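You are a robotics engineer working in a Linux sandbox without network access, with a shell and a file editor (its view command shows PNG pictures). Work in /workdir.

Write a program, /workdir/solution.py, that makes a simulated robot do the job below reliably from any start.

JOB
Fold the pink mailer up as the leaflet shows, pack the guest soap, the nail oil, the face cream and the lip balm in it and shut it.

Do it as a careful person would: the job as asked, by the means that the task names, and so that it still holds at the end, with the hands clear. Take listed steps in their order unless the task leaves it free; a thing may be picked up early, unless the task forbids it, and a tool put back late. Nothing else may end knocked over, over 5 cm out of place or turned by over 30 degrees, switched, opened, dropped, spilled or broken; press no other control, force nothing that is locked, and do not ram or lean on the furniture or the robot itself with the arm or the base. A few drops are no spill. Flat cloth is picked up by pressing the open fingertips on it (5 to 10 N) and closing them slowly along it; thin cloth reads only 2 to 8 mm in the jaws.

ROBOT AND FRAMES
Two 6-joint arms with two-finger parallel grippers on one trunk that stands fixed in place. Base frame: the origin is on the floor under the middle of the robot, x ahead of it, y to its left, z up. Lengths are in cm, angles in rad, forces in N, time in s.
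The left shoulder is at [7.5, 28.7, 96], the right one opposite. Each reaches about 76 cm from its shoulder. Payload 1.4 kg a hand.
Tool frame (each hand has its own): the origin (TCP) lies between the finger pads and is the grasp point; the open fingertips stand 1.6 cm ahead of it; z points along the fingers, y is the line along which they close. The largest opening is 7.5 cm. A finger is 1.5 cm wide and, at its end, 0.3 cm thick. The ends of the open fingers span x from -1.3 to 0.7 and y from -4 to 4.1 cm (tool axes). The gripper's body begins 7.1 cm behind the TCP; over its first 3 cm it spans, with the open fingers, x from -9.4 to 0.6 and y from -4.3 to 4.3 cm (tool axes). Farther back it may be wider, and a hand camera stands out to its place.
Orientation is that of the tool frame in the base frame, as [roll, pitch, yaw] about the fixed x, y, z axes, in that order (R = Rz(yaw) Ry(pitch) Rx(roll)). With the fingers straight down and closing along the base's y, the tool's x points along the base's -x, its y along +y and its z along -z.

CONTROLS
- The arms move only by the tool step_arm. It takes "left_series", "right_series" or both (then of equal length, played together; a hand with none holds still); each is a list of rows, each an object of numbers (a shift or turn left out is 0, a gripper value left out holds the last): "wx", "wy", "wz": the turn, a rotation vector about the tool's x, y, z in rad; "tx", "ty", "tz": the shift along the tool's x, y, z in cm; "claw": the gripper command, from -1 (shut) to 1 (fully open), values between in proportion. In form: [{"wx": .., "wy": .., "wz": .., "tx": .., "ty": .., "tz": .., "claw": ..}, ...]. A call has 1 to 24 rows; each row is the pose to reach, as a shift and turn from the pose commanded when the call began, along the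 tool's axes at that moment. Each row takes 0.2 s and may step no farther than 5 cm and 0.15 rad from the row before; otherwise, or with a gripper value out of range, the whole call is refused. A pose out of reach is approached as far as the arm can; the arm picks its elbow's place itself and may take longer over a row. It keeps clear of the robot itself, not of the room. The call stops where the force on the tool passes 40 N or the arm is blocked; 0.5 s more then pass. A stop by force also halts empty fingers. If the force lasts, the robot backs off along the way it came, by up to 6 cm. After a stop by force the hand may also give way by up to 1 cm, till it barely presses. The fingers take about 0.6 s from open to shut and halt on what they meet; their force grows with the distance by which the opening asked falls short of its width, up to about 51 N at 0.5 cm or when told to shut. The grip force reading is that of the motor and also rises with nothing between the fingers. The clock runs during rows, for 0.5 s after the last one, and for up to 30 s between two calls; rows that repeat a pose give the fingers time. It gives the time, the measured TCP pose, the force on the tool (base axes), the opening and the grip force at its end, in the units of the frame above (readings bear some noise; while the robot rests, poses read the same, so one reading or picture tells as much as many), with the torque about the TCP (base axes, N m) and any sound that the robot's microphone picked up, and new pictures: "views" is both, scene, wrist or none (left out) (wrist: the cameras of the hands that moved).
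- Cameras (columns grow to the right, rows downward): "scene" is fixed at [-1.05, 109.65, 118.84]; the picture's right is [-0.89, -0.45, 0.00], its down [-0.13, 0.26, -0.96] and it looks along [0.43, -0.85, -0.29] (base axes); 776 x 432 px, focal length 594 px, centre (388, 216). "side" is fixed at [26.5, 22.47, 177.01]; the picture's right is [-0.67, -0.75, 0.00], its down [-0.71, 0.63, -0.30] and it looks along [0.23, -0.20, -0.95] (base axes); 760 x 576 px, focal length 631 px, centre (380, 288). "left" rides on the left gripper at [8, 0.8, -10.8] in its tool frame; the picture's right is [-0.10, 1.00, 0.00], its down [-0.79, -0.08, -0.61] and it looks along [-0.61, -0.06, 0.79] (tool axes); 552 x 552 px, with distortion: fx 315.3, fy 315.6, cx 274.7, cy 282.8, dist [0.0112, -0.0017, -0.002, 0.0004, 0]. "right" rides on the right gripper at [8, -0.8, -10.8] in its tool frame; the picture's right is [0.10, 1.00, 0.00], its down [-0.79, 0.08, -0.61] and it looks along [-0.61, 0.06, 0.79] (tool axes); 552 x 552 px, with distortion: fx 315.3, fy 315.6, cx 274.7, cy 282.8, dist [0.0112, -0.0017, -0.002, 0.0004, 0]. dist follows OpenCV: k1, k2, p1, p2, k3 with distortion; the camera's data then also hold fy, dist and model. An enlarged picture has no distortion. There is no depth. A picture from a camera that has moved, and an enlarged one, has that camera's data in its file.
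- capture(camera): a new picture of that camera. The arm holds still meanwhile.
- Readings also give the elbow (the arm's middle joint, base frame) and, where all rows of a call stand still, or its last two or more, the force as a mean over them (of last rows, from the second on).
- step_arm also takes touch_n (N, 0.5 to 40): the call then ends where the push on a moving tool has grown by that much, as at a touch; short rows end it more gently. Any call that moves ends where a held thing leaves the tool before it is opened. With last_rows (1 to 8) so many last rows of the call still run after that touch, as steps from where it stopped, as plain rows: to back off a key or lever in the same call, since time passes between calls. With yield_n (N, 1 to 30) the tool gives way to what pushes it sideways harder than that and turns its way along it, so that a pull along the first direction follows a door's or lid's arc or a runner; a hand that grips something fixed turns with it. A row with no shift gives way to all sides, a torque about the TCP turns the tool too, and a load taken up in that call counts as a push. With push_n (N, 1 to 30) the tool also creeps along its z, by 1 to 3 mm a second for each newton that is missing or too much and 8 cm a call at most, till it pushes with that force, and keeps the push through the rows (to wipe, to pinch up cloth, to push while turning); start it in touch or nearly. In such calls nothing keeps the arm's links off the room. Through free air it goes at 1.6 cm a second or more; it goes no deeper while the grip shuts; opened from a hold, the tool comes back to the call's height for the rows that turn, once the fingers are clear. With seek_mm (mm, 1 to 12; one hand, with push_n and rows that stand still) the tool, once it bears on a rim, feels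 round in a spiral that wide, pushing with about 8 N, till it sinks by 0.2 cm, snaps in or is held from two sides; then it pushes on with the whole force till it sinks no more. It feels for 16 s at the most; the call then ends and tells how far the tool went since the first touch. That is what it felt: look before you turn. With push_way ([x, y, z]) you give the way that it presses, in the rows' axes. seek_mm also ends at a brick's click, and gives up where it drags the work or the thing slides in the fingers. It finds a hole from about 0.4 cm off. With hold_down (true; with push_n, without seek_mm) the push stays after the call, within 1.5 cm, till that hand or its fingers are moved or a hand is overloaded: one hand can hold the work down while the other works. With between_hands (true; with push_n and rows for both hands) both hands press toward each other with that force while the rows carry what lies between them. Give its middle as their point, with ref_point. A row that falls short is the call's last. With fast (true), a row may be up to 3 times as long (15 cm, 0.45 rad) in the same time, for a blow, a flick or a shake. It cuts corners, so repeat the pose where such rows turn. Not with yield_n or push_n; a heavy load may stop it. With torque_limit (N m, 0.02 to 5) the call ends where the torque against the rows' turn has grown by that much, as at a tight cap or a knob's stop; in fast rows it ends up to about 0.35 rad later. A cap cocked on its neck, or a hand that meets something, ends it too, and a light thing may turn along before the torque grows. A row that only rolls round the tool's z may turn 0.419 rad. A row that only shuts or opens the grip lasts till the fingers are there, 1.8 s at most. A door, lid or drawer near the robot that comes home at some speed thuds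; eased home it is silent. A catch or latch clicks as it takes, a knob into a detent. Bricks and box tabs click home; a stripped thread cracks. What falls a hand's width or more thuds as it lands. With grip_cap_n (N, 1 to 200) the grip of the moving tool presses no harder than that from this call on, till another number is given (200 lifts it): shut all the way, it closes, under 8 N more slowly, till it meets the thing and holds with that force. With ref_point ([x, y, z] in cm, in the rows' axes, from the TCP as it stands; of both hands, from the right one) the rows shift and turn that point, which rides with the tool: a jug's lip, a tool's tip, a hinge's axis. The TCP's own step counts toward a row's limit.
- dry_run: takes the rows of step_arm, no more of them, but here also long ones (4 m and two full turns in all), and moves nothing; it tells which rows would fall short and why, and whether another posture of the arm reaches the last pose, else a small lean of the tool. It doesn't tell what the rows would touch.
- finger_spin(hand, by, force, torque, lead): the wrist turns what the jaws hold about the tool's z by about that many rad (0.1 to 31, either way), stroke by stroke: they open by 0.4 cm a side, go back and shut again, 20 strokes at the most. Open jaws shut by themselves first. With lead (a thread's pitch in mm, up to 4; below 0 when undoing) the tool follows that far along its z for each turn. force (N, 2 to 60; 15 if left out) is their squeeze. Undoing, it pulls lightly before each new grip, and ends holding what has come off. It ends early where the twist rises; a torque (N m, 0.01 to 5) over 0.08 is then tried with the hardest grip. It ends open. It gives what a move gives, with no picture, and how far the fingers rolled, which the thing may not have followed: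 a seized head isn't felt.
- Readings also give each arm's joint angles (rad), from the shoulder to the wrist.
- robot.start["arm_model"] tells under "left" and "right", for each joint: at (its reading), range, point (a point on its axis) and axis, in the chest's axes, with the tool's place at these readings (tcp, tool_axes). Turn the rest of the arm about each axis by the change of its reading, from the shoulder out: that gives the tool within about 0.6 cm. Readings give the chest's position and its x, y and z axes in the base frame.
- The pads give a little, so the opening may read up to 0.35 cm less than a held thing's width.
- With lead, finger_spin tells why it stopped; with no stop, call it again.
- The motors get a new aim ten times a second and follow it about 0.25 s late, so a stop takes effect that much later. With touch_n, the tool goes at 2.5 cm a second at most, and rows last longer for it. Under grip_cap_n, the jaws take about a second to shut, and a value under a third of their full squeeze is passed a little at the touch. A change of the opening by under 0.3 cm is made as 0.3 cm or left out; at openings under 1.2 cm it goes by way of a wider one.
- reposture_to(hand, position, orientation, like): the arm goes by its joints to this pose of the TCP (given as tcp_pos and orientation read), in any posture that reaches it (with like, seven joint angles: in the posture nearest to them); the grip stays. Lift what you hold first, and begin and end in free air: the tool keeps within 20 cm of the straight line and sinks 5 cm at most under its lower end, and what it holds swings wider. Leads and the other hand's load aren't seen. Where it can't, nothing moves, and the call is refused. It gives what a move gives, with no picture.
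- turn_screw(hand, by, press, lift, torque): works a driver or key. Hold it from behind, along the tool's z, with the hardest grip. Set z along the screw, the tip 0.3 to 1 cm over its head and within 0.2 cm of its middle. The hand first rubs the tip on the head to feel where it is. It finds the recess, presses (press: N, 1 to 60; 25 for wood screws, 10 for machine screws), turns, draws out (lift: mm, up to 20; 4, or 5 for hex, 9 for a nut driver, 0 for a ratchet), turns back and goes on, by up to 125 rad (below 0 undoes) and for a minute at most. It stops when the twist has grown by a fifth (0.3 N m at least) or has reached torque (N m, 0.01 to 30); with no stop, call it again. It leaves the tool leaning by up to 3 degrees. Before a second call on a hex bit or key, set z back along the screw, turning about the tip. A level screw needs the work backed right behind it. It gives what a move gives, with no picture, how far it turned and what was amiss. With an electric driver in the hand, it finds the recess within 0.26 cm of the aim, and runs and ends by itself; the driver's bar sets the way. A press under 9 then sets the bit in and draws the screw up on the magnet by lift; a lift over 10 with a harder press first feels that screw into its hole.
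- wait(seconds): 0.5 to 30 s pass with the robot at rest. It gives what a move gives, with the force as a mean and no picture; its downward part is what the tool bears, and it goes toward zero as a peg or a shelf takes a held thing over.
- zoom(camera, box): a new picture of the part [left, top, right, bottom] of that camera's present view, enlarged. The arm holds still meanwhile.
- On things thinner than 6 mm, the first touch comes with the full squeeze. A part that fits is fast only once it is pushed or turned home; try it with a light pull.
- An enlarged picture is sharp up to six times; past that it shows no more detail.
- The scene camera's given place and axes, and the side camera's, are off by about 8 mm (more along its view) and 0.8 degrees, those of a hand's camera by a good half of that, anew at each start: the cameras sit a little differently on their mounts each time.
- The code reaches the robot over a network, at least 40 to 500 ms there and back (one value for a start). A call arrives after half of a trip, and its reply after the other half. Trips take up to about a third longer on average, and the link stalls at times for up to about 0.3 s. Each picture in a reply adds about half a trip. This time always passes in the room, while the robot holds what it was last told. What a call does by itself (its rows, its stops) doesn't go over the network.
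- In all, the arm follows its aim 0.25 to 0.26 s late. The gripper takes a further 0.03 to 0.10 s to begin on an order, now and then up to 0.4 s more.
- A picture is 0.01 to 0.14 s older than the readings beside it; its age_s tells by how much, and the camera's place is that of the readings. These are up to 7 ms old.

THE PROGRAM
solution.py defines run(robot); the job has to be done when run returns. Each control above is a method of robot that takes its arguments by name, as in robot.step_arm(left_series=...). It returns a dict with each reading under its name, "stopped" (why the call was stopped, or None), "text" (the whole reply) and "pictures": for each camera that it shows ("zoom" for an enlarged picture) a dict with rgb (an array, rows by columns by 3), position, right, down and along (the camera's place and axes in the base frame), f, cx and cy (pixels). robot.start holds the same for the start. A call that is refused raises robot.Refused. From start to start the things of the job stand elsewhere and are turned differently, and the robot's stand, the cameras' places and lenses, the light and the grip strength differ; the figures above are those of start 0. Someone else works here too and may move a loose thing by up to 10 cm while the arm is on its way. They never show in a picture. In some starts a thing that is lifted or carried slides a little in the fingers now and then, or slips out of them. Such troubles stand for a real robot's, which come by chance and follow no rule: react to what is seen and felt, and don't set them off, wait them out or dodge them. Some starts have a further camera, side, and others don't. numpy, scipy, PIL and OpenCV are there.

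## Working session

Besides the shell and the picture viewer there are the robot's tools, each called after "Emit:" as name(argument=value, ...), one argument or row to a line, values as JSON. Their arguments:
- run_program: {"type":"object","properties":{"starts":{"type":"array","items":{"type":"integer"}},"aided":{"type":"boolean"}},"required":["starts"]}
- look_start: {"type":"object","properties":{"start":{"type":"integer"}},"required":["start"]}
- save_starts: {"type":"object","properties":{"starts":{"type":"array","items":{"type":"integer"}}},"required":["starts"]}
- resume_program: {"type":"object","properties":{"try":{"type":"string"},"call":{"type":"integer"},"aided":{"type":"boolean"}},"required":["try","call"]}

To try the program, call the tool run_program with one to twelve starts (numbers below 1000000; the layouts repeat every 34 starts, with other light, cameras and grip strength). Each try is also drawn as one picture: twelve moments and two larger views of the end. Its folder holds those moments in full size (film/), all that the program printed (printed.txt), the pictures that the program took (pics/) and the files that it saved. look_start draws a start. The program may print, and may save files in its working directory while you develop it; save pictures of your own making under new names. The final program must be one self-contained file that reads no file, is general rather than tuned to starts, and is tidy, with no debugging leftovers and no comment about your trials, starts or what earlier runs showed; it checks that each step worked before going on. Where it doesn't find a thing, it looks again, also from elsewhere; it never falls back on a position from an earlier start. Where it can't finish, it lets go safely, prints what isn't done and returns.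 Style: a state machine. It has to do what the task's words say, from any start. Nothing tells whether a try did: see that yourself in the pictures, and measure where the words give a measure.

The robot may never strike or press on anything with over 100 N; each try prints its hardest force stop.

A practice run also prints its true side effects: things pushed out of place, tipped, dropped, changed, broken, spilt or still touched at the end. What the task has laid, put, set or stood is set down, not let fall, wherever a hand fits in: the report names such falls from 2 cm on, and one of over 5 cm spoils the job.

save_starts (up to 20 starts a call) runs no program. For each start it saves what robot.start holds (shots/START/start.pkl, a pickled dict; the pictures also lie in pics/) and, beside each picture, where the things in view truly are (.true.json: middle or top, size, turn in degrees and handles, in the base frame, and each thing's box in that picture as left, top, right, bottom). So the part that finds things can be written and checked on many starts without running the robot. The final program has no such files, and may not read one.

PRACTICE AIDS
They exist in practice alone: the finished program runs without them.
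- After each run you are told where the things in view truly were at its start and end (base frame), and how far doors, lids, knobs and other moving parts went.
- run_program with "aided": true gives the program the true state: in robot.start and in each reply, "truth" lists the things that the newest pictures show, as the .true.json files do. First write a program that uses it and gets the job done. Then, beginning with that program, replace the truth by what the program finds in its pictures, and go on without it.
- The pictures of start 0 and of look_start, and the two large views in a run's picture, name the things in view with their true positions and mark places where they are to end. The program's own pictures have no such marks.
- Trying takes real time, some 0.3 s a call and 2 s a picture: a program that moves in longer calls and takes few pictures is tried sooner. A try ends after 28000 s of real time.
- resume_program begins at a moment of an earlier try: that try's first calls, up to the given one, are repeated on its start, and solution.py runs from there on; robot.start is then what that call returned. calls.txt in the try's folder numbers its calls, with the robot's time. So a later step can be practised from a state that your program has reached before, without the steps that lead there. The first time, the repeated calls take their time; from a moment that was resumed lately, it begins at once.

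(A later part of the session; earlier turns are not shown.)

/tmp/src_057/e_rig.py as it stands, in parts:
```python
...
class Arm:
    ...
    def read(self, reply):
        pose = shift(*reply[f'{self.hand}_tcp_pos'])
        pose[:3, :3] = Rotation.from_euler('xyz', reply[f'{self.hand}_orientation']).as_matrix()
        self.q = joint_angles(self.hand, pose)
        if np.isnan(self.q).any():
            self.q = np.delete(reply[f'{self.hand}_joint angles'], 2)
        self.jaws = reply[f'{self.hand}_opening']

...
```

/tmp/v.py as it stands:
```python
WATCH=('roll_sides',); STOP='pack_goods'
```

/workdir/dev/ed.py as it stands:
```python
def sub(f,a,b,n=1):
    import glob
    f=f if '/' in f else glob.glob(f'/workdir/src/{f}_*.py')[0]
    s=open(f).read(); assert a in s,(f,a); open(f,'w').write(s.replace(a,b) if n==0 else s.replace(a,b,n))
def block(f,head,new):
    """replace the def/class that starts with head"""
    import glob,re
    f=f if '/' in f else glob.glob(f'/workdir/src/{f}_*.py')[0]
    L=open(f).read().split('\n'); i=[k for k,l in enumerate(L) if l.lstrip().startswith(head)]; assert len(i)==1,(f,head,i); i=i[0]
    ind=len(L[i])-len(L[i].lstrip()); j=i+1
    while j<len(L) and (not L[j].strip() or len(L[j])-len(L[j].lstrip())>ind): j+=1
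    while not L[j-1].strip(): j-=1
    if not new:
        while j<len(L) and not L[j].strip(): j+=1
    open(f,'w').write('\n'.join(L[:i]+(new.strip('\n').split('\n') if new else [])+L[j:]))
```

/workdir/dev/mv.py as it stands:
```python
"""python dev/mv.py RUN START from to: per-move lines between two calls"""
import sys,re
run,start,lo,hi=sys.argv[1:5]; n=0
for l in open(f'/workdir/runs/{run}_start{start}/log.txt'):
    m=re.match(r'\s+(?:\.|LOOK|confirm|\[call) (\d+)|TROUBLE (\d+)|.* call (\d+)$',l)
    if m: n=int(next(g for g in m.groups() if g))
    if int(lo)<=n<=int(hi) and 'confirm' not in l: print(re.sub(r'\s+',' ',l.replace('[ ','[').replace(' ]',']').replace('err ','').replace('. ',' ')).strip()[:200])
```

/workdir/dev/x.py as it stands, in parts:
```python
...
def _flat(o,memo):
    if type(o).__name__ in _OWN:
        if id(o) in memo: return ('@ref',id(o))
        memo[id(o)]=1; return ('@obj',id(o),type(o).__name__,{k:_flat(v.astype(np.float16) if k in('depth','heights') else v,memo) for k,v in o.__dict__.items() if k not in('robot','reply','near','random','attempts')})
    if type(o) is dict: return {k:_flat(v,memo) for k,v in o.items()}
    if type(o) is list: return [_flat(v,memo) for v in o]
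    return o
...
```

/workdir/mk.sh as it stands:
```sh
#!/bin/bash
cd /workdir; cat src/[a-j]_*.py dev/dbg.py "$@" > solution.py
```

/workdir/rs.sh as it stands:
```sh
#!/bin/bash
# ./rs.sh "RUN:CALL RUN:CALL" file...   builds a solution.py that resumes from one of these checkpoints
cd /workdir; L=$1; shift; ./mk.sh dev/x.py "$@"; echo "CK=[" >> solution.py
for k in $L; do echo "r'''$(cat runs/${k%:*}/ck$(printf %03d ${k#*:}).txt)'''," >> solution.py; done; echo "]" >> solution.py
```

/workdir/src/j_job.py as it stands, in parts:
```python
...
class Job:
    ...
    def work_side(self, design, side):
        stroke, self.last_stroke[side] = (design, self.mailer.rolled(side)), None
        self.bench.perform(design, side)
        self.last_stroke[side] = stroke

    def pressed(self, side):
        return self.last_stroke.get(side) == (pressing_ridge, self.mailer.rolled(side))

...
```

```bash
cd /workdir && sed -i "s/'random','attempts')/'random','attempts','last_stroke')/" dev/x.py; python dev/mv.py 060 10 351 500 | sed 's/ lw=[0-9]*//; s/ lfe=[0-9]*//; s/ lbe=[0-9]*//' | cut -c1-170
```

```text
carry to (39.52 21.05 15.7) call 351
357 l [-0.1 0.1 -0.2] F [-0.5 -0.2 1.6] jaw 0.21 (38.90 15.30 15.1) front=79 back=78 lo=52 lt=43 li=70 rfe=86 ri=63
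359 l [-0.2 -0.1 -0.1] F [0.2 0.1 -0.3] jaw 0.21 (39.31 20.75 14.9) front=78 back=77 lo=52 lt=43 li=70 rfe=86 ri=63
361 l [-0.2 -0 -0.] F [0.3 0.1 -0.] jaw 3.5 (39.22 20.80 15.1) front=78 back=76 lo=52 lt=43 li=70 rfe=86 ri=63
363 l [-0.1 -0 -0.] F [0.4 0.1 -1.] jaw 3.5 (39.22 20.80 15.1) front=78 back=76 lo=52 lt=43 li=70 rfe=86
-> (39.52 21.05 15.7)
LOOK 367 1115s n2 sh0.95 cpu4 (39.16 20.79 15.2) front=79 back=76 lo=53 lt=47 li=66 rfe=87 rbe=84 ro=51 rt=54 ri=60
(-0.06 -0.02 0.0) li=-4 rt=3 ri=-3
plan left -2.47 [-0.5,11.7,5.3] up[-3,5,8] cam[-9,-2,-3] hold [-5.6,-1.8,3.5] up[0,-7,7] cam[0,-7,-7] call 367
372 r [0.1 0.2 0.2] F [-0.1 -0.2 -0.4] jaw 0.24 (39.32 20.80 15.1) front=78 back=76 lo=52 li=70 rfe=86 rbe=84 ro=50 rt=51 ri=63
374 r [-0.1 -0.1 -0.3] F [-0.5 -0.5 -14.] jaw 0.24 (39.30 20.80 15.3) front=91 back=76 lo=52 li=70 rfe=88 rbe=84 ro=50 rt=51 ri=63
378 l [-0.2 -0.2 -0.2] F [-0.2 -1.1 -1.1] jaw 4.27 (39.32 20.80 15.1) front=92 back=76 lo=89 lt=50 li=83 rfe=88 ro=50 ri=63
380 l [-0.2 -0.2 -0.1] F [-0.4 0.3 -1.9] jaw 3.99 (39.32 20.80 15.1) front=92 back=76 lo=89 lt=46 li=98 rfe=88 ro=50 ri=63
383 l [-0.1 -0.2 0.2] F [0.6 0.6 -3.6] jaw 3.39 (39.34 20.80 15.1) front=92 back=77 lo=89 lt=45 li=107 rfe=88 ro=50 ri=63
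385 l [0.1 -0.2 -0.2] F [-0.9 -0.4 2.9] jaw 0.94 (39.35 20.80 15.1) front=92 lo=91 lt=52 li=126 rfe=88 rbe=84 ro=50 ri=63
388 l [-0.1 -0 -0.3] F [-1 -0.6 -10.4] jaw 0.84 (39.35 20.80 15.1) front=92 lo=90 lt=57 li=122 rfe=88 rbe=84 ro=50 ri=63
390 r [-0.4 -0.4 -1.] F [0.3 0.4 0.5] jaw 3.46 (39.34 20.80 15.1) front=92 back=81 lo=90 lt=59 li=121 rfe=88 ro=50 ri=63
395 r [-0.2 -0.1 -0.1] F [-3.7 0.3 -8.6] jaw 0.21 (39.35 20.80 15.1) lo=90 lt=60 li=119 rfe=86 rbe=90 ro=18 rt=57 ri=69
398 r [-0.1 -0.3 -0.4] F [-0.8 0.2 0.4] jaw 3.5 (39.35 20.80 15.1) lo=90 lt=61 li=119 rfe=86 rbe=85 ro=22 ri=58
402 r [-0.9 0 -0.7] F [-0.1 3.7 -11.7] jaw 3.74 (39.31 21.00 15.1) lo=90 lt=62 li=118 rfe=89 rbe=89 ro=87 rt=80 ri=60
404 r [-1.2 -0 -1.3] F [-0.1 2.8 -21.7] jaw 5.18 (39.31 21.00 15.1) lo=90 lt=62 li=118 rfe=90 rbe=90 ro=89 rt=98 ri=57
407 r [-0.1 0 -0.2] F [0.3 0.3 0.5] jaw 7.49 (39.33 21.00 15.1) front=91 lo=90 lt=62 li=118 ro=50 rt=58 ri=60
411 r [-0.4 0.2 -0.5] F [-0.4 0.7 -1.3] jaw 4.2 (39.38 21.10 15.4) lo=90 lt=62 li=117 rfe=89 rbe=89 ro=88 rt=65 ri=72
413 r [-1 -0.5 -1.4] F [-0.9 -0.3 -0.6] jaw 3.88 (39.38 21.10 15.4) lo=90 lt=62 li=117 rfe=89 rbe=89 ro=88 rt=73 ri=86
415 r [-1 -0.5 -1.3] F [0.1 0.2 -0.2] jaw 3.6 (39.38 21.10 15.4) lo=90 lt=62 li=117 rfe=89 rbe=89 ro=88 rt=73 ri=85
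417 r [-0.3 0.3 -0.7] F [-0.4 0.4 1.7] jaw 0.88 (39.35 21.10 15.1) lo=90 lt=62 li=117 rfe=90 rbe=90 ro=90 rt=70 ri=110
420 r [-0.8 -0.2 -1.6] F [-1.7 -0.2 -17.1] jaw 0.88 (39.35 21.10 15.1) lo=90 lt=62 li=117 rfe=90 rbe=90 ro=90 rt=71 ri=110
422 l [-0.1 0.1 -0.2] F [-0.4 -0.1 1.1] jaw 6.96 (39.38 21.10 15.4) lo=52 lt=44 li=72 rfe=90 rbe=90 ro=90 rt=75 ri=105
426 r [-0.1 -0.2 -0.4] F [-0.4 -0.1 1.] jaw 6.96 (39.55 20.93 14.8) front=91 back=83 rfe=90 rbe=90 ro=90 rt=76 ri=103
LOOK 430 1265s n2 sh0.91 cpu4 (39.62 20.94 15.2) front=91 back=84 lo=53 lt=37 li=80 rfe=84 rbe=84 ro=90 rt=93 ri=86
(0.03 0.02 0.6) lt=-7 li=8 rfe=-5 rt=16 ri=-17
-- rolling_side right
plan right -2.15 [-0.9,-9.0,2.1] up[-5,0,9] cam[-9,0,-5] hold [-5.6,2.1,3.5] up[0,7,7] cam[0,7,-7] call 430
435 l [-0.3 -0 -0.1] F [-0 1.3 1.3] jaw 0.24 (39.32 20.90 15.1) front=90 back=83 lo=52 lt=44 li=72 rfe=90 rt=77 ri=102
437 l [-0.4 0.2 -0.3] F [-0.3 0 -14.1] jaw 0.24 (39.31 20.93 14.9) front=91 back=83 lo=52 lt=44 li=72 rfe=90 rt=77 ri=102
440 r [0.1 0.1 0.4] F [0.5 1.4 -1.4] jaw 0.88 (39.33 20.92 15.0) front=91 lo=52 li=72 rfe=90 rbe=90 ro=90 rt=78 ri=102
443 r [-0.5 -0.4 -0.7] F [-0.3 0.9 -20.4] jaw 0.88 (39.33 20.92 15.0) front=91 lo=52 li=72 rfe=90 rbe=90 ro=90 rt=78 ri=102
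445 l [-0.1 -0.1 0.] F [-0.2 0.1 -0.5] jaw 3.53 (39.35 20.93 14.8) front=91 back=83 li=72 rfe=90 rbe=90 ro=90 rt=78 ri=102
448 r [-0.1 -0 -0.5] F [-0.1 0 0.9] jaw 6.96 (39.35 20.93 14.8) front=91 back=83 rfe=90 rbe=90 ro=90 rt=78 ri=101
LOOK 452 1320s n2 sh0.95 cpu5 (39.37 20.91 15.1) front=91 back=84 lo=52 lt=39 li=79 rfe=84 rbe=85 ro=90 rt=93 ri=86
(-0.02 0.01 0.2) lt=-5 li=6 rt=15
-- pressing_ridge right
plan right -0.05 [-0.5,-9.0,4.1] up[-3,-8,4] cam[-9,3,-2] hold [-5.6,5.0,3.1] up[0,0,10] cam[0,10,0] call 452
457 l [-0.3 0.2 -0.1] F [-0 -0.3 1.] jaw 0.21 (39.01 20.91 15.4) front=91 back=83 lo=52 lt=44 li=72 rfe=90 ri=101
459 l [-0.3 0.1 -0.2] F [-0.2 -0.2 -13.] jaw 0.21 (39.05 20.80 15.2) front=91 back=83 lo=52 lt=44 li=72 rfe=90 ri=101
[call 461] heard: click, click
463 r [-0.6 -0.2 -1.1] F [-0.8 1.8 -21.1] jaw 5.35 (39.07 20.83 15.2) front=91 lo=52 lt=44 li=72 rfe=90 rbe=90 ro=90 rt=94 ri=86
466 r [-0.1 0 -0.3] F [-0.1 0.2 -0.3] jaw 7.49 (39.07 20.83 15.2) front=91 lo=52 lt=44 li=72 rfe=90 ro=90 rt=93
468 l [-0 0.1 -0.2] F [-0.1 -0.5 0.6] jaw 3.53 (39.27 20.91 15.3) front=91 lo=52 lt=44 li=72 rfe=90 ro=90 rt=93
LOOK 472 1369s n2 sh0.95 cpu4 (39.24 20.88 15.5) front=91 back=88 lo=52 lt=35 li=85 rfe=85 rbe=84 ro=89 rt=93 ri=86
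(-0.03 -0.02 0.2) li=12 rbe=-5
-- pressing_ridge left
plan left -0.59 [-0.0,10.9,5.6] up[-5,8,4] cam[-9,-4,-2] hold [-5.6,-5.7,3.3] up[0,-3,9] cam[0,-9,-3] call 472
476 r [-0.1 -0 0.1] F [-0.1 -0.2 0.2] jaw 0.24 (39.22 20.88 15.0) front=91 back=88 rbe=90 ro=90 rt=93 ri=86
478 r [-0.1 -0.2 -0.3] F [-0.6 -0.2 -13.7] jaw 0.24 (39.24 20.95 15.7) front=91 back=88 rbe=90 ro=90 rt=93 ri=86
481 l [0.1 0.2 -0.2] F [-0.1 -4.9 -12.] jaw 3.71 (39.38 20.90 14.8) front=91 lo=86 lt=68 li=72 rbe=90 ro=90 rt=93 ri=86
483 l [0.1 -0.2 -0.3] F [-1.2 -1.2 -20.] jaw 5.14 (39.38 20.90 14.8) front=91 lo=89 lt=98 li=62 rbe=90 ro=90 rt=93 ri=86
486 l [0.1 0 -0.1] F [0.4 -0.3 -0.1] jaw 7.49 (39.38 20.90 14.8) front=91 lo=52 lt=56 li=63 rbe=90 ro=90 rt=93 ri=86
488 r [-0.2 -0.1 -0.4] F [0.1 -0.1 0.7] jaw 3.53 (39.35 20.90 15.1) front=91 lo=52 lt=56 li=63 rbe=90 ro=90 rt=93 ri=86
LOOK 492 1412s n2 sh0.93 cpu5 (39.34 20.86 15.3) front=91 back=89 lo=52 lt=36 li=86 rfe=84 rbe=85 ro=89 rt=93 ri=86
(-0.02 -0.04 0.3) lt=-20 li=23
Traceback (most recent call last):
File "solution.py", line 2769, in run
try: main(robot)
~~~~^^^^^^^
File "solution.py", line 2765, in main
try: job.run()
~~~~~~~^^
File "solution.py", line 2580, in run
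following, trouble = state(), None
~~~~~^^
File "solution.py", line 2683, in <lambda>
old=getattr(cls,name); g=lambda s,*a,**k: f(old,s,*a,**k); g.__name__=name; setattr(cls,name,g)
~^^^^^^^^^^^^^^
File "solution.py", line 2757, in _
try: r=old(job)
~~~^^^^^
File "solution.py", line 2533, in roll_sides
return self.work_side(pressing_ridge if sprung else rolling_side, loose[0])
~~~~~~~~~~~~~~^^^^^^^^^^^^^^^^^^^^^^^^^^^^^^^^^^^^^^^^^^^^^^^^^^^^^^
File "solution.py", line 2483, in work_side
self.bench.perform(design, side)
~~~~~~~~~~~~~~~~~~^^^^^^^^^^^^^^
File "solution.py", line 2683, in <lambda>
old=getattr(cls,name); g=lambda s,*a,**k: f(old,s,*a,**k); g.__name__=name; setattr(cls,name,g)
~^^^^^^^^^^^^^^
File "solution.py", line 2711, in _
def _(old,b,design,*a): log('--',design.__name__,*a); old(b,design,*a)
~~~^^^^^^^^^^^^^
File "solution.py", line 2185, in perform
return self.look()
~~~~~~~~~^^
File "solution.py", line 2683, in <lambda>
old=getattr(cls,name); g=lambda s,*a,**k: f(old,s,*a,**k); g.__name__=name; setattr(cls,name,g)
~^^^^^^^^^^^^^^
File "solution.py", line 2701, in _
checkpoint(DEV['job'])
~~~~~~~~~~^^^^^^^^^^^^
File "solution.py", line 2672, in checkpoint
if not Spy.twin: open(f'ck{r.n:03d}.txt','w').write(base64.b85encode(zlib.compress(pickle.dumps(dict(job=_flat(job,{}),n=r.n,state=DEV['state'],off=DEV['off'])))).decode(
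~~~~~~~~~~~~^^^^^^^^^^^^^^^^^^^^^^^^^^^^^^^^^^^^^^^^^^^^^^^^^^^^^^^^^^^^^^^^^
_pickle.PicklingError: Can't pickle <function pressing_ridge at 0x7f21bb8a6840>: import of module '<run_path>' failed
```

```bash
cd /workdir; cat > /tmp/e4.py <<'E'
exec(open('/workdir/dev/ed.py').read())
block('j','def seated(','''
    def seated(self, side):
        """Tells whether a rolled side has been pressed home, and else works on it; it is pinched anew if its tabs have not clicked."""
        if not self.pressed(side):
            return self.work_side(pressing_ridge, side)
        if side in self.latched or self.pinches[side] == 2:
            return True
        self.pinches[side] += 1
        return self.work_side(rolling_side, side)
''')
E
python /tmp/e4.py; printf "STOP='pack_goods'\n" > /tmp/v.py; ./rs.sh 057_start14:438 /tmp/v.py
```

```text
(no output)
```

Emit:
resume_program(
  try="057_start14",
  call=438,
  aided=true,
)

```text
start 14: the program ran to its end; ended at 1933 s after 181 calls; force stops 0; side effects: none; picture: runs/061_start14/film.png
truly, at the start (base frame, cm): pink mailer middle [45.2, 18.6, 74.2], turned -46.0 degrees; guest soap middle [31.6, -21.1, 75.6], turned 80.0 degrees; pink mailer inside top [45.5, 18.9, 74.3], turned -46.0 degrees; nail oil middle [42.9, -14.5, 75.8], turned 80.0 degrees; face cream middle [33.1, -12.6, 75.9], turned 80.0 degrees; lip balm middle [41.4, -23.1, 75.4], turned 80.0 degrees; gift goods board middle [37.2, -17.8, 74.3], turned 80.0 degrees; pink mailer front wall middle [39.1, 12.7, 74.2], turned to 0.0 degrees (shut 90.0, open 0.0); pink mailer left front ear middle [31.2, 21.0, 74.2], turned to 0.0 degrees (shut 90.0, open 0.0); pink mailer left outer wall middle [36.7, 27.4, 74.2],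 turned to 0.0 degrees (shut 90.0, open 0.0); pink mailer left wall top middle [34.4, 29.7, 74.2], turned to 0.0 degrees (shut 90.0, open 0.0); pink mailer right front ear middle [47.1, 4.5, 74.2], turned to -0.0 degrees (shut 90.0, open 0.0); pink mailer left inner wall middle [32.2, 32.0, 74.2], turned to 0.0 degrees (shut 90.0, open 0.0); pink mailer right outer wall middle [53.7, 9.8, 74.2], turned to -0.0 degrees (shut 90.0, open 0.0); pink mailer left back ear middle [43.3, 32.7, 74.2], turned to -0.0 degrees (shut 90.0, open 0.0); pink mailer back wall middle [51.4, 24.6, 74.2], turned to 0.3 degrees (shut 90.0, open 0.0)
truly, at the end (base frame, cm): pink mailer middle [49.3, 10.3, 74.1], turned -67.0 degrees; guest soap middle [31.6, -21.1, 75.6], turned 80.0 degrees; pink mailer inside top [49.7, 10.5, 74.3], turned -67.0 degrees; nail oil middle [42.9, -14.5, 75.8], turned 80.0 degrees; face cream middle [33.1, -12.6, 75.9], turned 80.0 degrees; lip balm middle [41.4, -23.1, 75.4], turned 80.0 degrees; pink mailer tuck flap middle [53.8, 12.2, 93.4], turned to -0.6 degrees (shut 90.0, open 0.0); pink mailer lid middle [54.2, 12.4, 85.4], turned to 4.3 degrees (shut 90.0, open 0.0); pink mailer left lid wing middle [50.1, 21.9, 85.5], turned to 2.5 degrees (shut 90.0, open 0.0); pink mailer right lid wing middle [58.3, 3.0, 85.5], turned to -1.0 degrees (shut 90.0, open 0.0); pink mailer left wall top middle [45.8, 18.6, 79.9], turned to 93.2 degrees (shut 90.0, open 0.0); pink mailer right wall top middle [52.9, 2.0, 79.9], turned to 93.7 degrees (shut 90.0, open 0.0); pink mailer front wall middle [44.2, 8.1, 77.0], turned to 90.7 degrees (shut 90.0, open 0.0); pink mailer left front ear middle [42.9, 17.4, 76.9], turned to 89.5 degrees (shut 90.0, open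 0.0); pink mailer left outer wall middle [45.6, 18.9, 77.1], turned to 89.5 degrees (shut 90.0, open 0.0); pink mailer left inner wall middle [45.9, 18.3, 77.1], turned to 86.0 degrees (shut 90.0, open 0.0)
truly, parts that move: pink mailer front wall turns from 90 (shut) to 0 (open) degrees: 0 at the start, -1 to 136.6 on the way, 90.7 at the end; pink mailer left front ear turns from 90 (shut) to 0 (open) degrees: 0 at the start, -2.6 to 148.9 on the way, 89.5 at the end; pink mailer left outer wall turns from 90 (shut) to 0 (open) degrees: 0 at the start, -1.5 to 90.5 on the way, 89.5 at the end; pink mailer left wall top turns from 90 (shut) to 0 (open) degrees: 0 at the start, -1.3 to 98 on the way, 93.2 at the end; pink mailer right front ear turns from 90 (shut) to 0 (open) degrees: -0 at the start, -2.7 to 146.7 on the way, 89.5 at the end; pink mailer left inner wall turns from 90 (shut) to 0 (open) degrees: 0 at the start, -1.3 to 124.4 on the way, 86 at the end; pink mailer right outer wall turns from 90 (shut) to 0 (open) degrees: -0 at the start, -0.2 to 90.4 on the way, 89.5 at the end; pink mailer left back ear turns from 90 (shut) to 0 (open) degrees: -0 at the start, -0 to 140.2 on the way, 89.5 at the end
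stopped at pack_goods
```

```bash
cd /workdir; python dev/sum.py 061 14; python dev/rolls.py 061 '';  cat src/i_pack.py src/c_wares.py
```

```text
== 061_start14
flattening_wing l carry > 449  (35 13 23) front=71 back=68 lid=3 lfe=88 lbe=83 lo=27 lw=29 rfe=87 rbe=82 ro=29 rt=3
[l-0.02 @449] > 465  lw=3 rt=0
rolls l carry > 477  (48 13 24) lid=0
[l-1.72 @477] <click, click> > 521  front=91 back=88 lo=50 rbe=90 ro=90 lt=49 li=58 rt=93 ri=86 ERR lt+15 li-13 rt+11 ri-11
ridge r [r-0.05 @521] > 536  lt=46 lw=0 ERR li-13
ridge l [l-0.76 @536] > 552  lt=50 lw=3 ERR lt+16 li-14
roll l [l-1.13 @552] > 571  (49 10 24) lt=36 li=72 lid=3
ridge l [l-0.70 @571] > 586  lid=0 lt=53 li=66
roll l [l-1.10 @586] <click, click> > 605  lo=90 lt=93 li=86 lid=3 ERR lt+12
ridge l [l-0.77 @605] > 619  lw=0
END 619 1932.3 clicks 4 cpu 96 {'left': array([0.2
061 14 r 71 68 88 82 29 0 0 -> 91 88 88 90 90 82 97 CLICK
       [-.5 -.2 -.1][.9 1.4 -2.9] 4.37 [-.5 -.3 -.7][-.5 .4 -2.4] 3.81 [-.5 -.3 -.3][.8 .6 -2.4] 3.58 [.1 .4 -.1][-.1 .5 .5] .9 [-.8 .2 -1.1][-1.3 .4 -18.6] .9
061 14 l 91 88 88 84 50 34 71 -> 91 88 88 85 52 36 72 
       [-.1 -.2 -.2][. -1.2 -2.] 4.28 [-.4 .3 -.8][-1.3 .3 .4] 3.88 [-.2 .1 -.6][-1. .2 1.] 3.58 [. -.1 -.6][-.9 -.6 3.] .87 [-.4 .3 -.8][-1.2 -.5 -17.] .87
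061 14 l 91 89 90 84 53 53 66 -> 91 90 90 86 90 81 86 CLICK
       [-.3 -.2 -.4][-.1 -1. -1.2] 4.28 [-.6 .5 -1.][-.9 . .1] 3.99 [-.4 .3 -.7][-.8 .2 1.] 3.4 [. -.2 -.4][-.9 -.3 2.6] .9 [-.3 .2 -1.1][-1.6 -.2 -15.7] .94


# ---------------------------------------------------------------- packing

GENTLY, FIRMLY = 8.0, 200.0  # N in a grip
RELEASE = 1.0  # how far the fingers open to let go


@dataclasses.dataclass
class Grips:
    """Ways to take a good: the tool's poses in its frame, the widths in the jaws, and their merits for each hand."""
    poses: np.ndarray
    widths: np.ndarray
    merits: dict


def goods_gaps(goods, balls, radii):
    return np.min([(good.distance(balls) - radii).min(-1) for good in goods] + [np.full(balls.shape[:-2], 9.0)], 0)


def putting_in(mailer, random, good, grips, packed):
    """The cartons are set down across the middle of the box, the jars at its ends. Each way has its spot and its grip."""
    chosen = random.choice(np.flatnonzero(np.isfinite(np.max(list(grips.merits.values()), 0))), 40000)
    either, turned = random.choice([-1, 1], (2, len(chosen)))
    if good.round:
        u, v = random.uniform(-0.7, 1.3, len(chosen)), either * random.uniform(5.0, 5.5, len(chosen))
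        yaws = random.normal(90 * turned, 12) * DEG - np.arctan2(grips.poses[chosen, 0, 1], -grips.poses[chosen, 1, 1])
    else:
        u, v = either * random.uniform(1.2, 2.6, len(chosen)) + 0.2, random.uniform(-0.15, 0.15, len(chosen))
        yaws = random.normal(90 * turned, 3) * DEG
    spots = shift(u, v, CARD) @ turn(EZ, yaws)
    rims = apply(spots, good.rim() * [1, 1, 0])
    fits = (rims[..., 0].min(1) > -3.8) & (goods_gaps(packed, rims, 0) > 0.6)
    stroke = Stroke(mailer, random, fits.sum(), held=False, behind=0.0, pace=0.6)
    stroke.spots, stroke.grips = spots[fits], chosen[fits]
    stroke.suits = {hand: merits[stroke.grips] for hand, merits in grips.merits.items()}
    tilt, widths = stroke.between(0, 14 * DEG), grips.widths[stroke.grips]
    poses = shift(u[fits], v[fits], CARD + 1.7 * tilt) @ turn(EY, -tilt) @ turn(EZ, yaws[fits]) @ grips.poses[stroke.grips]
    stroke.costs += tilt / 2
    for height, spread in ((7.3, 0), (3.5, 0), (0, 0), (0, RELEASE), (3.5, RELEASE), (7.3, RELEASE)):
        stroke.add(pose=shift(-0.2 * max(height - 3.5, 0), 0, height) @ poses, opening=widths + spread)
    stroke.gaps = np.minimum(stroke.gaps, 3 * goods_gaps(packed, hand_balls(poses, widths + RELEASE), HAND_BALLS[:, 3]))
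    return stroke


class Packer:
    """Finds the goods and puts them in the box."""

    def __init__(self, bench):
        self.bench, self.rig, self.goods = bench, bench.rig, list_goods()

    def outside(self, good):
        """The other goods that are known to lie outside the box."""
        return [other for other in self.goods if other is not good and other.pose is not None and not other.packed]

    def in_box(self, places):
        return panel_at(apply(inv(self.bench.mailer.pose), places)) == NAMES.index('base')

    def foot(self, places):
        """The height of what a good would stand on at these places."""
        return np.where(self.in_box(places), CARD, np.where(self.rig.room.free[grid_cells(places)], 0.0, BOARD))

    def haunts(self, good):
        """Where to look for a good: where it was, on the board, in the box, and then ever farther around."""
        room, box = self.rig.room, self.bench.mailer.pose[:3, 3]
        first = room.board if good.pose is None else good.pose[:3, 3]
        others = GRID[24:70:15, 20:115:15][room.depth[24:70:15, 20:115:15] > 0]
        return [first, box, (first + box) / 2, room.board, *others[np.argsort(np.linalg.norm(others - first, axis=1))]]

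    def sight(self, good, view, near, radius):
        """Where a view shows a good, and how well; off the table or on tall things, it is something else."""
        pose, match = good.find(view, near, radius, self.foot, self.rig.random)
        return pose, match * (0 <= self.rig.room.heights[grid_cells(pose[:3, 3])] < 8)

    def locate(self, good):
        """Looks until two views agree on where a good lies; other goods that show are noted too."""
        rig, bench = self.rig, self.bench
        for enough, target in itertools.product((0.82, 0.68), self.haunts(good)):
            hand = 'right' if target[1] < 10 else 'left'
            bench.park(OTHER[hand])
            with contextlib.suppress(Trouble):
                rig.face(hand, target, 29, bench.shapes(hand))
                view = rig.view(hand)
                found = {other: self.sight(other, view, target, 19) for other in self.goods if not other.packed}
                for other, (pose, match) in found.items():
                    if match > enough:
                        other.pose = pose
                pose, match = found[good]
                if match > enough - 0.15:
                    rig.face(hand, pose[:3, 3], 21, bench.shapes(hand))
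                    pose, match = self.sight(good, rig.view(hand), pose[:3, 3], 2)
                    if match > enough:
                        good.pose = pose
                        return rig.room.set_heights(rig.room.heights, [good, *self.outside(good)])
        raise Trouble(f'the {good.name} is not to be seen')

    def grips(self, good, count=1200):
        """Grips with the pads on a good's sides, rated for where it lies."""
        random = self.rig.random
        quarter, pitch = random.integers(0, 4, count), random.uniform(-56, 35, count)
        heading = 90 * quarter + good.round * random.uniform(0, 90, count)
        poses = turn(EZ, heading * DEG) @ hand_pose(spot(-0.15 - pitch / 70, 0, 0.45), 0, 0, pitch)
        merits = {}
        for hand, arm in self.rig.arms.items():
            q = arm.model.joints(shift(z=[0, 5.5]) @ (good.pose @ poses)[:, None])
            balls = np.nan_to_num(arm_balls(arm.model, q, WIDE))
            room = np.minimum(np.where(BEHIND_TIP < 9, balls[..., 2] - BALL_RADII - TABLE + 1, self.rig.room.gaps(balls) + 1).min(-1), self.rig.room.body_gap(balls))
            things = goods_gaps([self.bench.mailer, *self.outside(good)], balls, BALL_RADII)
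            merits[hand] = worth([(ease(q, 0.6).min(1) - 0.04) / 0.2, room.min(1) / 1.5, (things.min(1) - 0.3) / 1.5])
        return Grips(poses, np.array(good.size)[1 - quarter % 2], merits)

    def take(self, good, hand, grip, width):
        """Takes a good and lifts it, after a last look from just above."""
        rig, arm = self.rig, self.rig.arms[hand]
        self.bench.park(OTHER[hand])
        rig.travel(hand, arm.model.joints(shift(z=5.5) @ good.pose @ grip), WIDE, self.bench.shapes(hand))
        pose, match = self.sight(good, rig.view(hand), good.pose[:3, 3], 2)
        change = as_six(inv(good.pose) @ pose)
        change[5] = 0 if good.round else wrap(2 * change[5]) / 2
        if match < 0.55 or np.linalg.norm(change * [1, 1, 0, 0, 0, 5]) > 1.5:
            raise Trouble(f'the {good.name} has been moved')
        good.pose = good.pose @ nudge(change)
        self.bench.follow(hand, shift(z=[5, 4, 3, 2.2, 1.4, 0.7, 0.2, 0, 0]) @ good.pose @ grip, WIDE)
        rig.grip(hand, 0.0, GENTLY)
        arm.load = apply(inv(grip), np.r_[good.rim(), good.rim() * [1, 1, 0]])
        self.check_hold(good, hand, width)
        self.bench.follow(hand, shift(z=[0.4, 1, 2, 3, 4, 5, 5.5]) @ good.pose @ grip, 0.0)
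        self.check_hold(good, hand, width)

    def check_hold(self, good, hand, width):
        if abs(self.rig.arms[hand].jaws - width + 0.1) > 0.5:
            raise Trouble(f'the {good.name} is not in the {hand} hand')

    def set_down(self, hand, down, up):
        """Lowers what a hand holds along some poses, lets go of it and rises along others; tells whether it was still there."""
        arm = self.rig.arms[hand]
        self.bench.follow(hand, np.r_[down, shift(z=[-0.2, -0.2]) @ down[-1]], 0.0)
        width, arm.load = arm.jaws, None
        self.rig.grip(hand, min(width + RELEASE, WIDE), GENTLY)
        self.bench.follow(hand, up, arm.opening)
        self.rig.grip(hand, min(arm.opening + 0.4, WIDE), FIRMLY)
        return width > 1

    def put_at(self, good, hand, grip, pose):
        """Sets a good down on the table or the board."""
        heights = np.r_[5.5:0:-0.7, 0]
        self.rig.travel(hand, self.rig.arms[hand].model.joints(shift(z=5.5) @ pose @ grip), 0.0, self.bench.shapes(hand))
        self.set_down(hand, shift(z=heights) @ pose @ grip, shift(z=heights[::-1]) @ pose @ grip)
        good.pose = pose

    @contextlib.contextmanager
    def holding(self, good, hand, grip, width):
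        """Takes a good; on any trouble, it is put back if the hand still has it."""
        arm = self.rig.arms[hand]
        try:
            self.take(good, hand, grip, width)
            yield
        except Trouble:
            if arm.load is not None and arm.jaws > 1 and tip_of(arm.pose)[2] > TABLE + 3:
                self.put_at(good, hand, grip, good.pose)
            elif arm.load is not None:
                self.set_down(hand, shift(z=[0.2]) @ arm.pose, shift(z=np.arange(1.0, 7)) @ arm.pose)
            raise

    def relay(self, good, grips):
        """Sets a good down on the bare table where both hands can take it in many ways."""
        room, random = self.rig.room, self.rig.random
        hand = max(SIDE, key=lambda hand: grips.merits[hand].max())
        best = grips.merits[hand].argmax()
        places = random.uniform([28, -30, -np.pi], [52, 5, np.pi], (3000, 3))
        poses = on_table(places)
        q = self.rig.arms[hand].model.joints(shift(z=[0, 5.5]) @ (poses @ grips.poses[best])[:, None])
        balls = np.nan_to_num(arm_balls(self.rig.arms[hand].model, q, WIDE))
        things = [self.bench.mailer, *self.outside(good)]
        gaps = np.min([room.gaps(balls).min(-1) + 1, room.body_gap(balls), goods_gaps(things, balls, BALL_RADII)], 0).min(1)
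        bare = (room.near[(5, *grid_cells(places))] <= 0) * (room.depth[grid_cells(places)] - 5)
        scores = worth([ease(q).min(1) / 0.3, gaps / 1.5, bare, goods_gaps(things, poses[:, None, :3, 3], 4) / 6]) + grips.merits[hand][best]
        if not np.isfinite(scores.max()):
            raise Trouble(f'the {good.name} is out of reach')
        with self.holding(good, hand, grips.poses[best], grips.widths[best]):
            self.put_at(good, hand, grips.poses[best], poses[np.argmax(scores - np.linalg.norm(places[:, :2] - [44, -12], axis=1) / 40)])

    def pack(self, good):
        """Puts a good in the box, or first brings the two to where that can be done."""
        bench = self.bench
        self.locate(good)
        if self.in_box(good.pose[None, :3, 3])[0]:
            good.pose, good.packed = inv(bench.mailer.pose) @ good.pose, True
            return
        grips = self.grips(good)
        if not np.isfinite(list(grips.merits.values())).any():
            raise Trouble(f'the {good.name} is out of reach')
        stroke = putting_in(bench.mailer, self.rig.random, good, grips, [other for other in self.goods if other.packed])
        before, plan = bench.mailer, bench.prepare(stroke, -1.3)
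        if plan is not None:
            grip = stroke.grips[plan.way]
            down, up = (bench.placed([stroke.leg(plan.way, k) for k in keys])[0] for keys in ((1, 2), (4, 5)))
            with self.holding(good, plan.hand, grips.poses[grip], grips.widths[grip]):
                bench.approach(plan.hand, bench.mailer.pose @ stroke.keys[0].pose[None, plan.way], 0.0)
                bench.confirm(plan.hand)
                self.check_hold(good, plan.hand, grips.widths[grip])
                good.packed = self.set_down(plan.hand, down, up)
            good.pose = stroke.spots[plan.way] if good.packed else bench.mailer.pose @ stroke.spots[plan.way]
            self.rig.room.set_heights(self.rig.room.heights, self.outside(good))
        elif bench.mailer is before:
            self.relay(good, grips)


# ---------------------------------------------------------------- the goods

BOARD = 0.6
GLARE = 190  # the brightness from which on a glossy top loses its tint


@dataclasses.dataclass(eq=False)
class Good:
    """A thing to pack, and the tints of its top. The pose is that of its foot; once packed, in the mailer's frame."""
    name: str
    size: tuple
    red: tuple
    blue: tuple
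    pose: np.ndarray = None
    packed: bool = False

    @property
    def round(self):
        return self.size[0] == self.size[1]

    def rim(self, margin=0.0):
        """Points around the top, so far outside it."""
        angles = np.arange(7.5, 360, 15) * DEG
        ring = np.c_[np.cos(angles), np.sin(angles)]
        ring = ring if self.round else ring / np.abs(ring).max(1, keepdims=True)
        return np.c_[ring * (np.array(self.size[:2]) / 2 + margin), np.full(len(ring), self.size[2])]

    def beside(self, points):
        """How far points are from the good when seen from above."""
        level = np.abs(apply(inv(self.pose), points)[..., :2])
        return np.linalg.norm(level, axis=-1) - self.size[0] / 2 if self.round else (level - np.array(self.size[:2]) / 2).max(-1)

    def distance(self, points):
        return np.maximum(self.beside(points), points[..., 2] - self.pose[2, 3] - self.size[2])

    def tinted(self, colours):
        red, blue = (np.log((colours[..., k] + 2) / (colours[..., 1] + 2)) for k in (0, 2))
        return (red > self.red[0]) & (red < self.red[1]) & (blue > self.blue[0]) & (blue < self.blue[1])

    def match(self, view, poses):
        """For each pose, how well the view shows the good's tint and the edge of its top or foot there, from 0 to 1."""
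        def colours(margin, level):
            return sample(view.smooth, view.project(apply(poses, self.rim(margin) * [1, 1, level]))[0])

        def edges(level):
            inner, outer = colours(-0.22, level), colours(0.22, level)
            step = np.minimum(np.abs(np.log((inner + 5) / (outer + 5))).max(-1) / 0.25, 1)
            return (0.2 + 0.8 * step * (outer.max(-1) > 70)) * (self.tinted(inner) | (inner.min(-1) > GLARE))

        near = apply(inv(poses), view.pose[None, :3, 3])[:, 0, :2] @ self.rim()[:, :2].T > 0
        tint = self.tinted(colours(-0.5, 1)).mean(-1) + (near * self.tinted(colours(0, 0.5))).mean(-1)
        return np.minimum(tint / 0.6, 1) * np.maximum(edges(1), 0.8 * near * edges(0)).mean(-1)

    def find(self, view, near, radius, foot, random):
        """The pose within a radius at which the view shows the good best, and its match; `foot` gives the ground's height."""
        pixels = np.argwhere((self.tinted(view.smooth) & ~view.hidden)[::3, ::3])[:, ::-1] * 3
        points = view.on_level(pixels, TABLE + BOARD + self.size[2])
        points = np.r_[points[np.linalg.norm((points - near)[:, :2], axis=1) < radius], [near]]
        places = np.resize(points[:, :2], (np.clip(len(points), 4000, 30000), 2))
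        places = np.c_[places, random.uniform(0, np.pi, len(places))]
        for spread in (0.5, 0.3, 0.15, 0):
            matches = self.match(view, shift(z=foot(places)) @ on_table(places))
            best = places[np.argsort(-matches)[:1 if spread > 0.2 else 20]].mean(0)
            places = best + random.normal(0, [spread, spread, spread / 3], (600, 3))
        return shift(z=foot(places)[0]) @ on_table(best), matches.max()


def list_goods():
    return [Good('guest soap', (5.4, 3.4, 2.0), (-0.7, -0.11), (-0.5, 0.02)),
            Good('nail oil', (5.6, 2.4, 2.4), (-0.7, 0.03), (0.15, 0.8)),
            Good('face cream', (3.6, 3.6, 2.6), (-0.09, 0.12), (-0.16, 0.13)),
            Good('lip balm', (3.4, 3.4, 1.7), (0.0, 0.55), (-4.0, -0.58))]
```

```bash
cd /workdir; for f in runs/05[57]_start*/log.txt; do echo $f $(sed -n '/^-- pack/,$p' $f | grep TROUBLE | cut -c8-70 | sed 's/the //g' | head -6 | tr '\n' ';'); done; for s in 7 9 11 16 46; do python dev/sum.py 057 $s | sed -n '/^pack/,$p' | cut -c1-250; echo; done
```

```text
runs/055_start10/log.txt
runs/055_start11/log.txt
runs/055_start12/log.txt
runs/055_start13/log.txt 459 nail oil has been moved;
runs/055_start14/log.txt
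runs/055_start17/log.txt 486 a move was cut short: out of reach; 508 a move was cut short: out of reach; 530 a move was cut short: out of reach; 552 a move was cut short: out of reach; 574 a move was cut short: out of reach; 596 a move was cut short: out of reach;
runs/055_start22/log.txt 561 right hand has lost card;
runs/055_start5/log.txt 572 hands cannot get at mailer; 576 hands cannot get at mailer; 580 hands cannot get at mailer; 584 hands cannot get at mailer; 588 hands cannot get at mailer; 592 hands cannot get at mailer;
runs/055_start6/log.txt 635 hands cannot get at mailer; 639 hands cannot get at mailer; 643 hands cannot get at mailer; 647 hands cannot get at mailer; 651 hands cannot get at mailer; 655 hands cannot get at mailer;
runs/055_start8/log.txt 512 guest soap is not in right hand;
runs/057_start10/log.txt
runs/057_start11/log.txt
runs/057_start14/log.txt
runs/057_start16/log.txt
runs/057_start46/log.txt
runs/057_start7/log.txt 386 guest soap has been moved;
runs/057_start9/log.txt
pack guest soap locate take T:386 guest soap has been moved; > 390  
pack guest soap locate take packed pack nail oil locate take packed pack face cream locate take packed pack lip balm locate take packed tuck carry > 464  (42 20 8) 
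[r-0.50 @464] > 479  tuck=57
wing l [l-0.91 @479] > 501  lw=89
wing r carry > 513  (34 7 14) 
[r-0.72 @513] > 534  rw=91
shutting [l-0.60 @534] > 549  tuck=95 lw=109 rw=109 lid=84 ERR lid-7 lw+20 rw+18
lid [l0.00 @549] > 559  tuck=90 ERR lid-9 lw+20 rw+17
END 562 1643.7 clicks 4 cpu 226 {'left': array([0.

pack guest soap locate take packed pack nail oil locate take packed pack face cream locate take packed pack lip balm locate take packed tuck carry > 476  (37 19 13) 
[r-0.56 @476] > 492  tuck=57
wing l [l-0.96 @492] > 513  lw=89
wing r carry > 524  (33 5 14) 
[r-0.62 @524] > 545  rw=90
shutting [l-0.53 @545] > 560  tuck=90 lw=112 rw=112 lid=82 ERR lid-9 lw+22 rw+22
lid [l0.00 @560] > 574 n4 tuck=81 ERR lid-10 tuck-7 rw+22 (0.31 0.08 -0.0)
lid [l0.00 @574] > 585  tuck=103 lw=109 rw=108 ERR lid-10 lw+20 rw+18
END 588 1870.2 clicks 4 cpu 216 {'left': array([0.

pack guest soap locate take packed pack nail oil locate take packed pack face cream locate take packed pack lip balm locate take packed tuck carry > 460  (42 15 -1) 
[r-0.55 @460] > 476  tuck=57
wing l [l-0.87 @476] > 498  lw=87
wing r carry > 509  (41 0 10) 
[r-0.75 @509] > 531  rw=89
shutting carry > 543  (43 6 34) 
[l-0.40 @543] > 562  tuck=88 lid=90
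END 564 1591.9 clicks 4 cpu 174 {'left': array([0.

pack guest soap locate take packed pack nail oil locate take packed pack face cream locate carry > 437  (34 5 -5) 
pack face cream locate take packed pack lip balm locate take packed tuck carry > 482  (47 13 6) 
[r-0.57 @482] > 497  tuck=59
wing l carry > 509  (37 7 -2) 
[l-0.84 @509] > 530  lw=89
wing r carry > 541  (32 6 10) 
[r-0.77 @541] > 562  rw=87
shutting carry > 574  (34 6 27) 
[l-0.29 @574] > 592  tuck=90 lw=30 lid=98 ERR lid+7 lw-59
END 594 1716.1 clicks 4 cpu 231 {'left': array([0.

pack guest soap locate take packed pack nail oil locate take packed pack face cream locate take packed pack lip balm locate take packed tuck carry > 521  (39 17 9) 
[r-0.58 @521] > 537  tuck=58
wing l [l-0.75 @537] > 558  lw=90
wing r carry > 569  (35 2 9) 
[r-0.67 @569] > 590  rw=90
shutting carry > 601  (36 1 21) 
[l-0.38 @601] > 617  tuck=99 lw=112 rw=104 lid=82 ERR lid-9 tuck+11 rw+15
lid [l0.00 @617] > 627  rw=108 ERR lid-8 lw+22 rw+19
END 629 1778.9 clicks 4 cpu 214 {'left': array([0.
```

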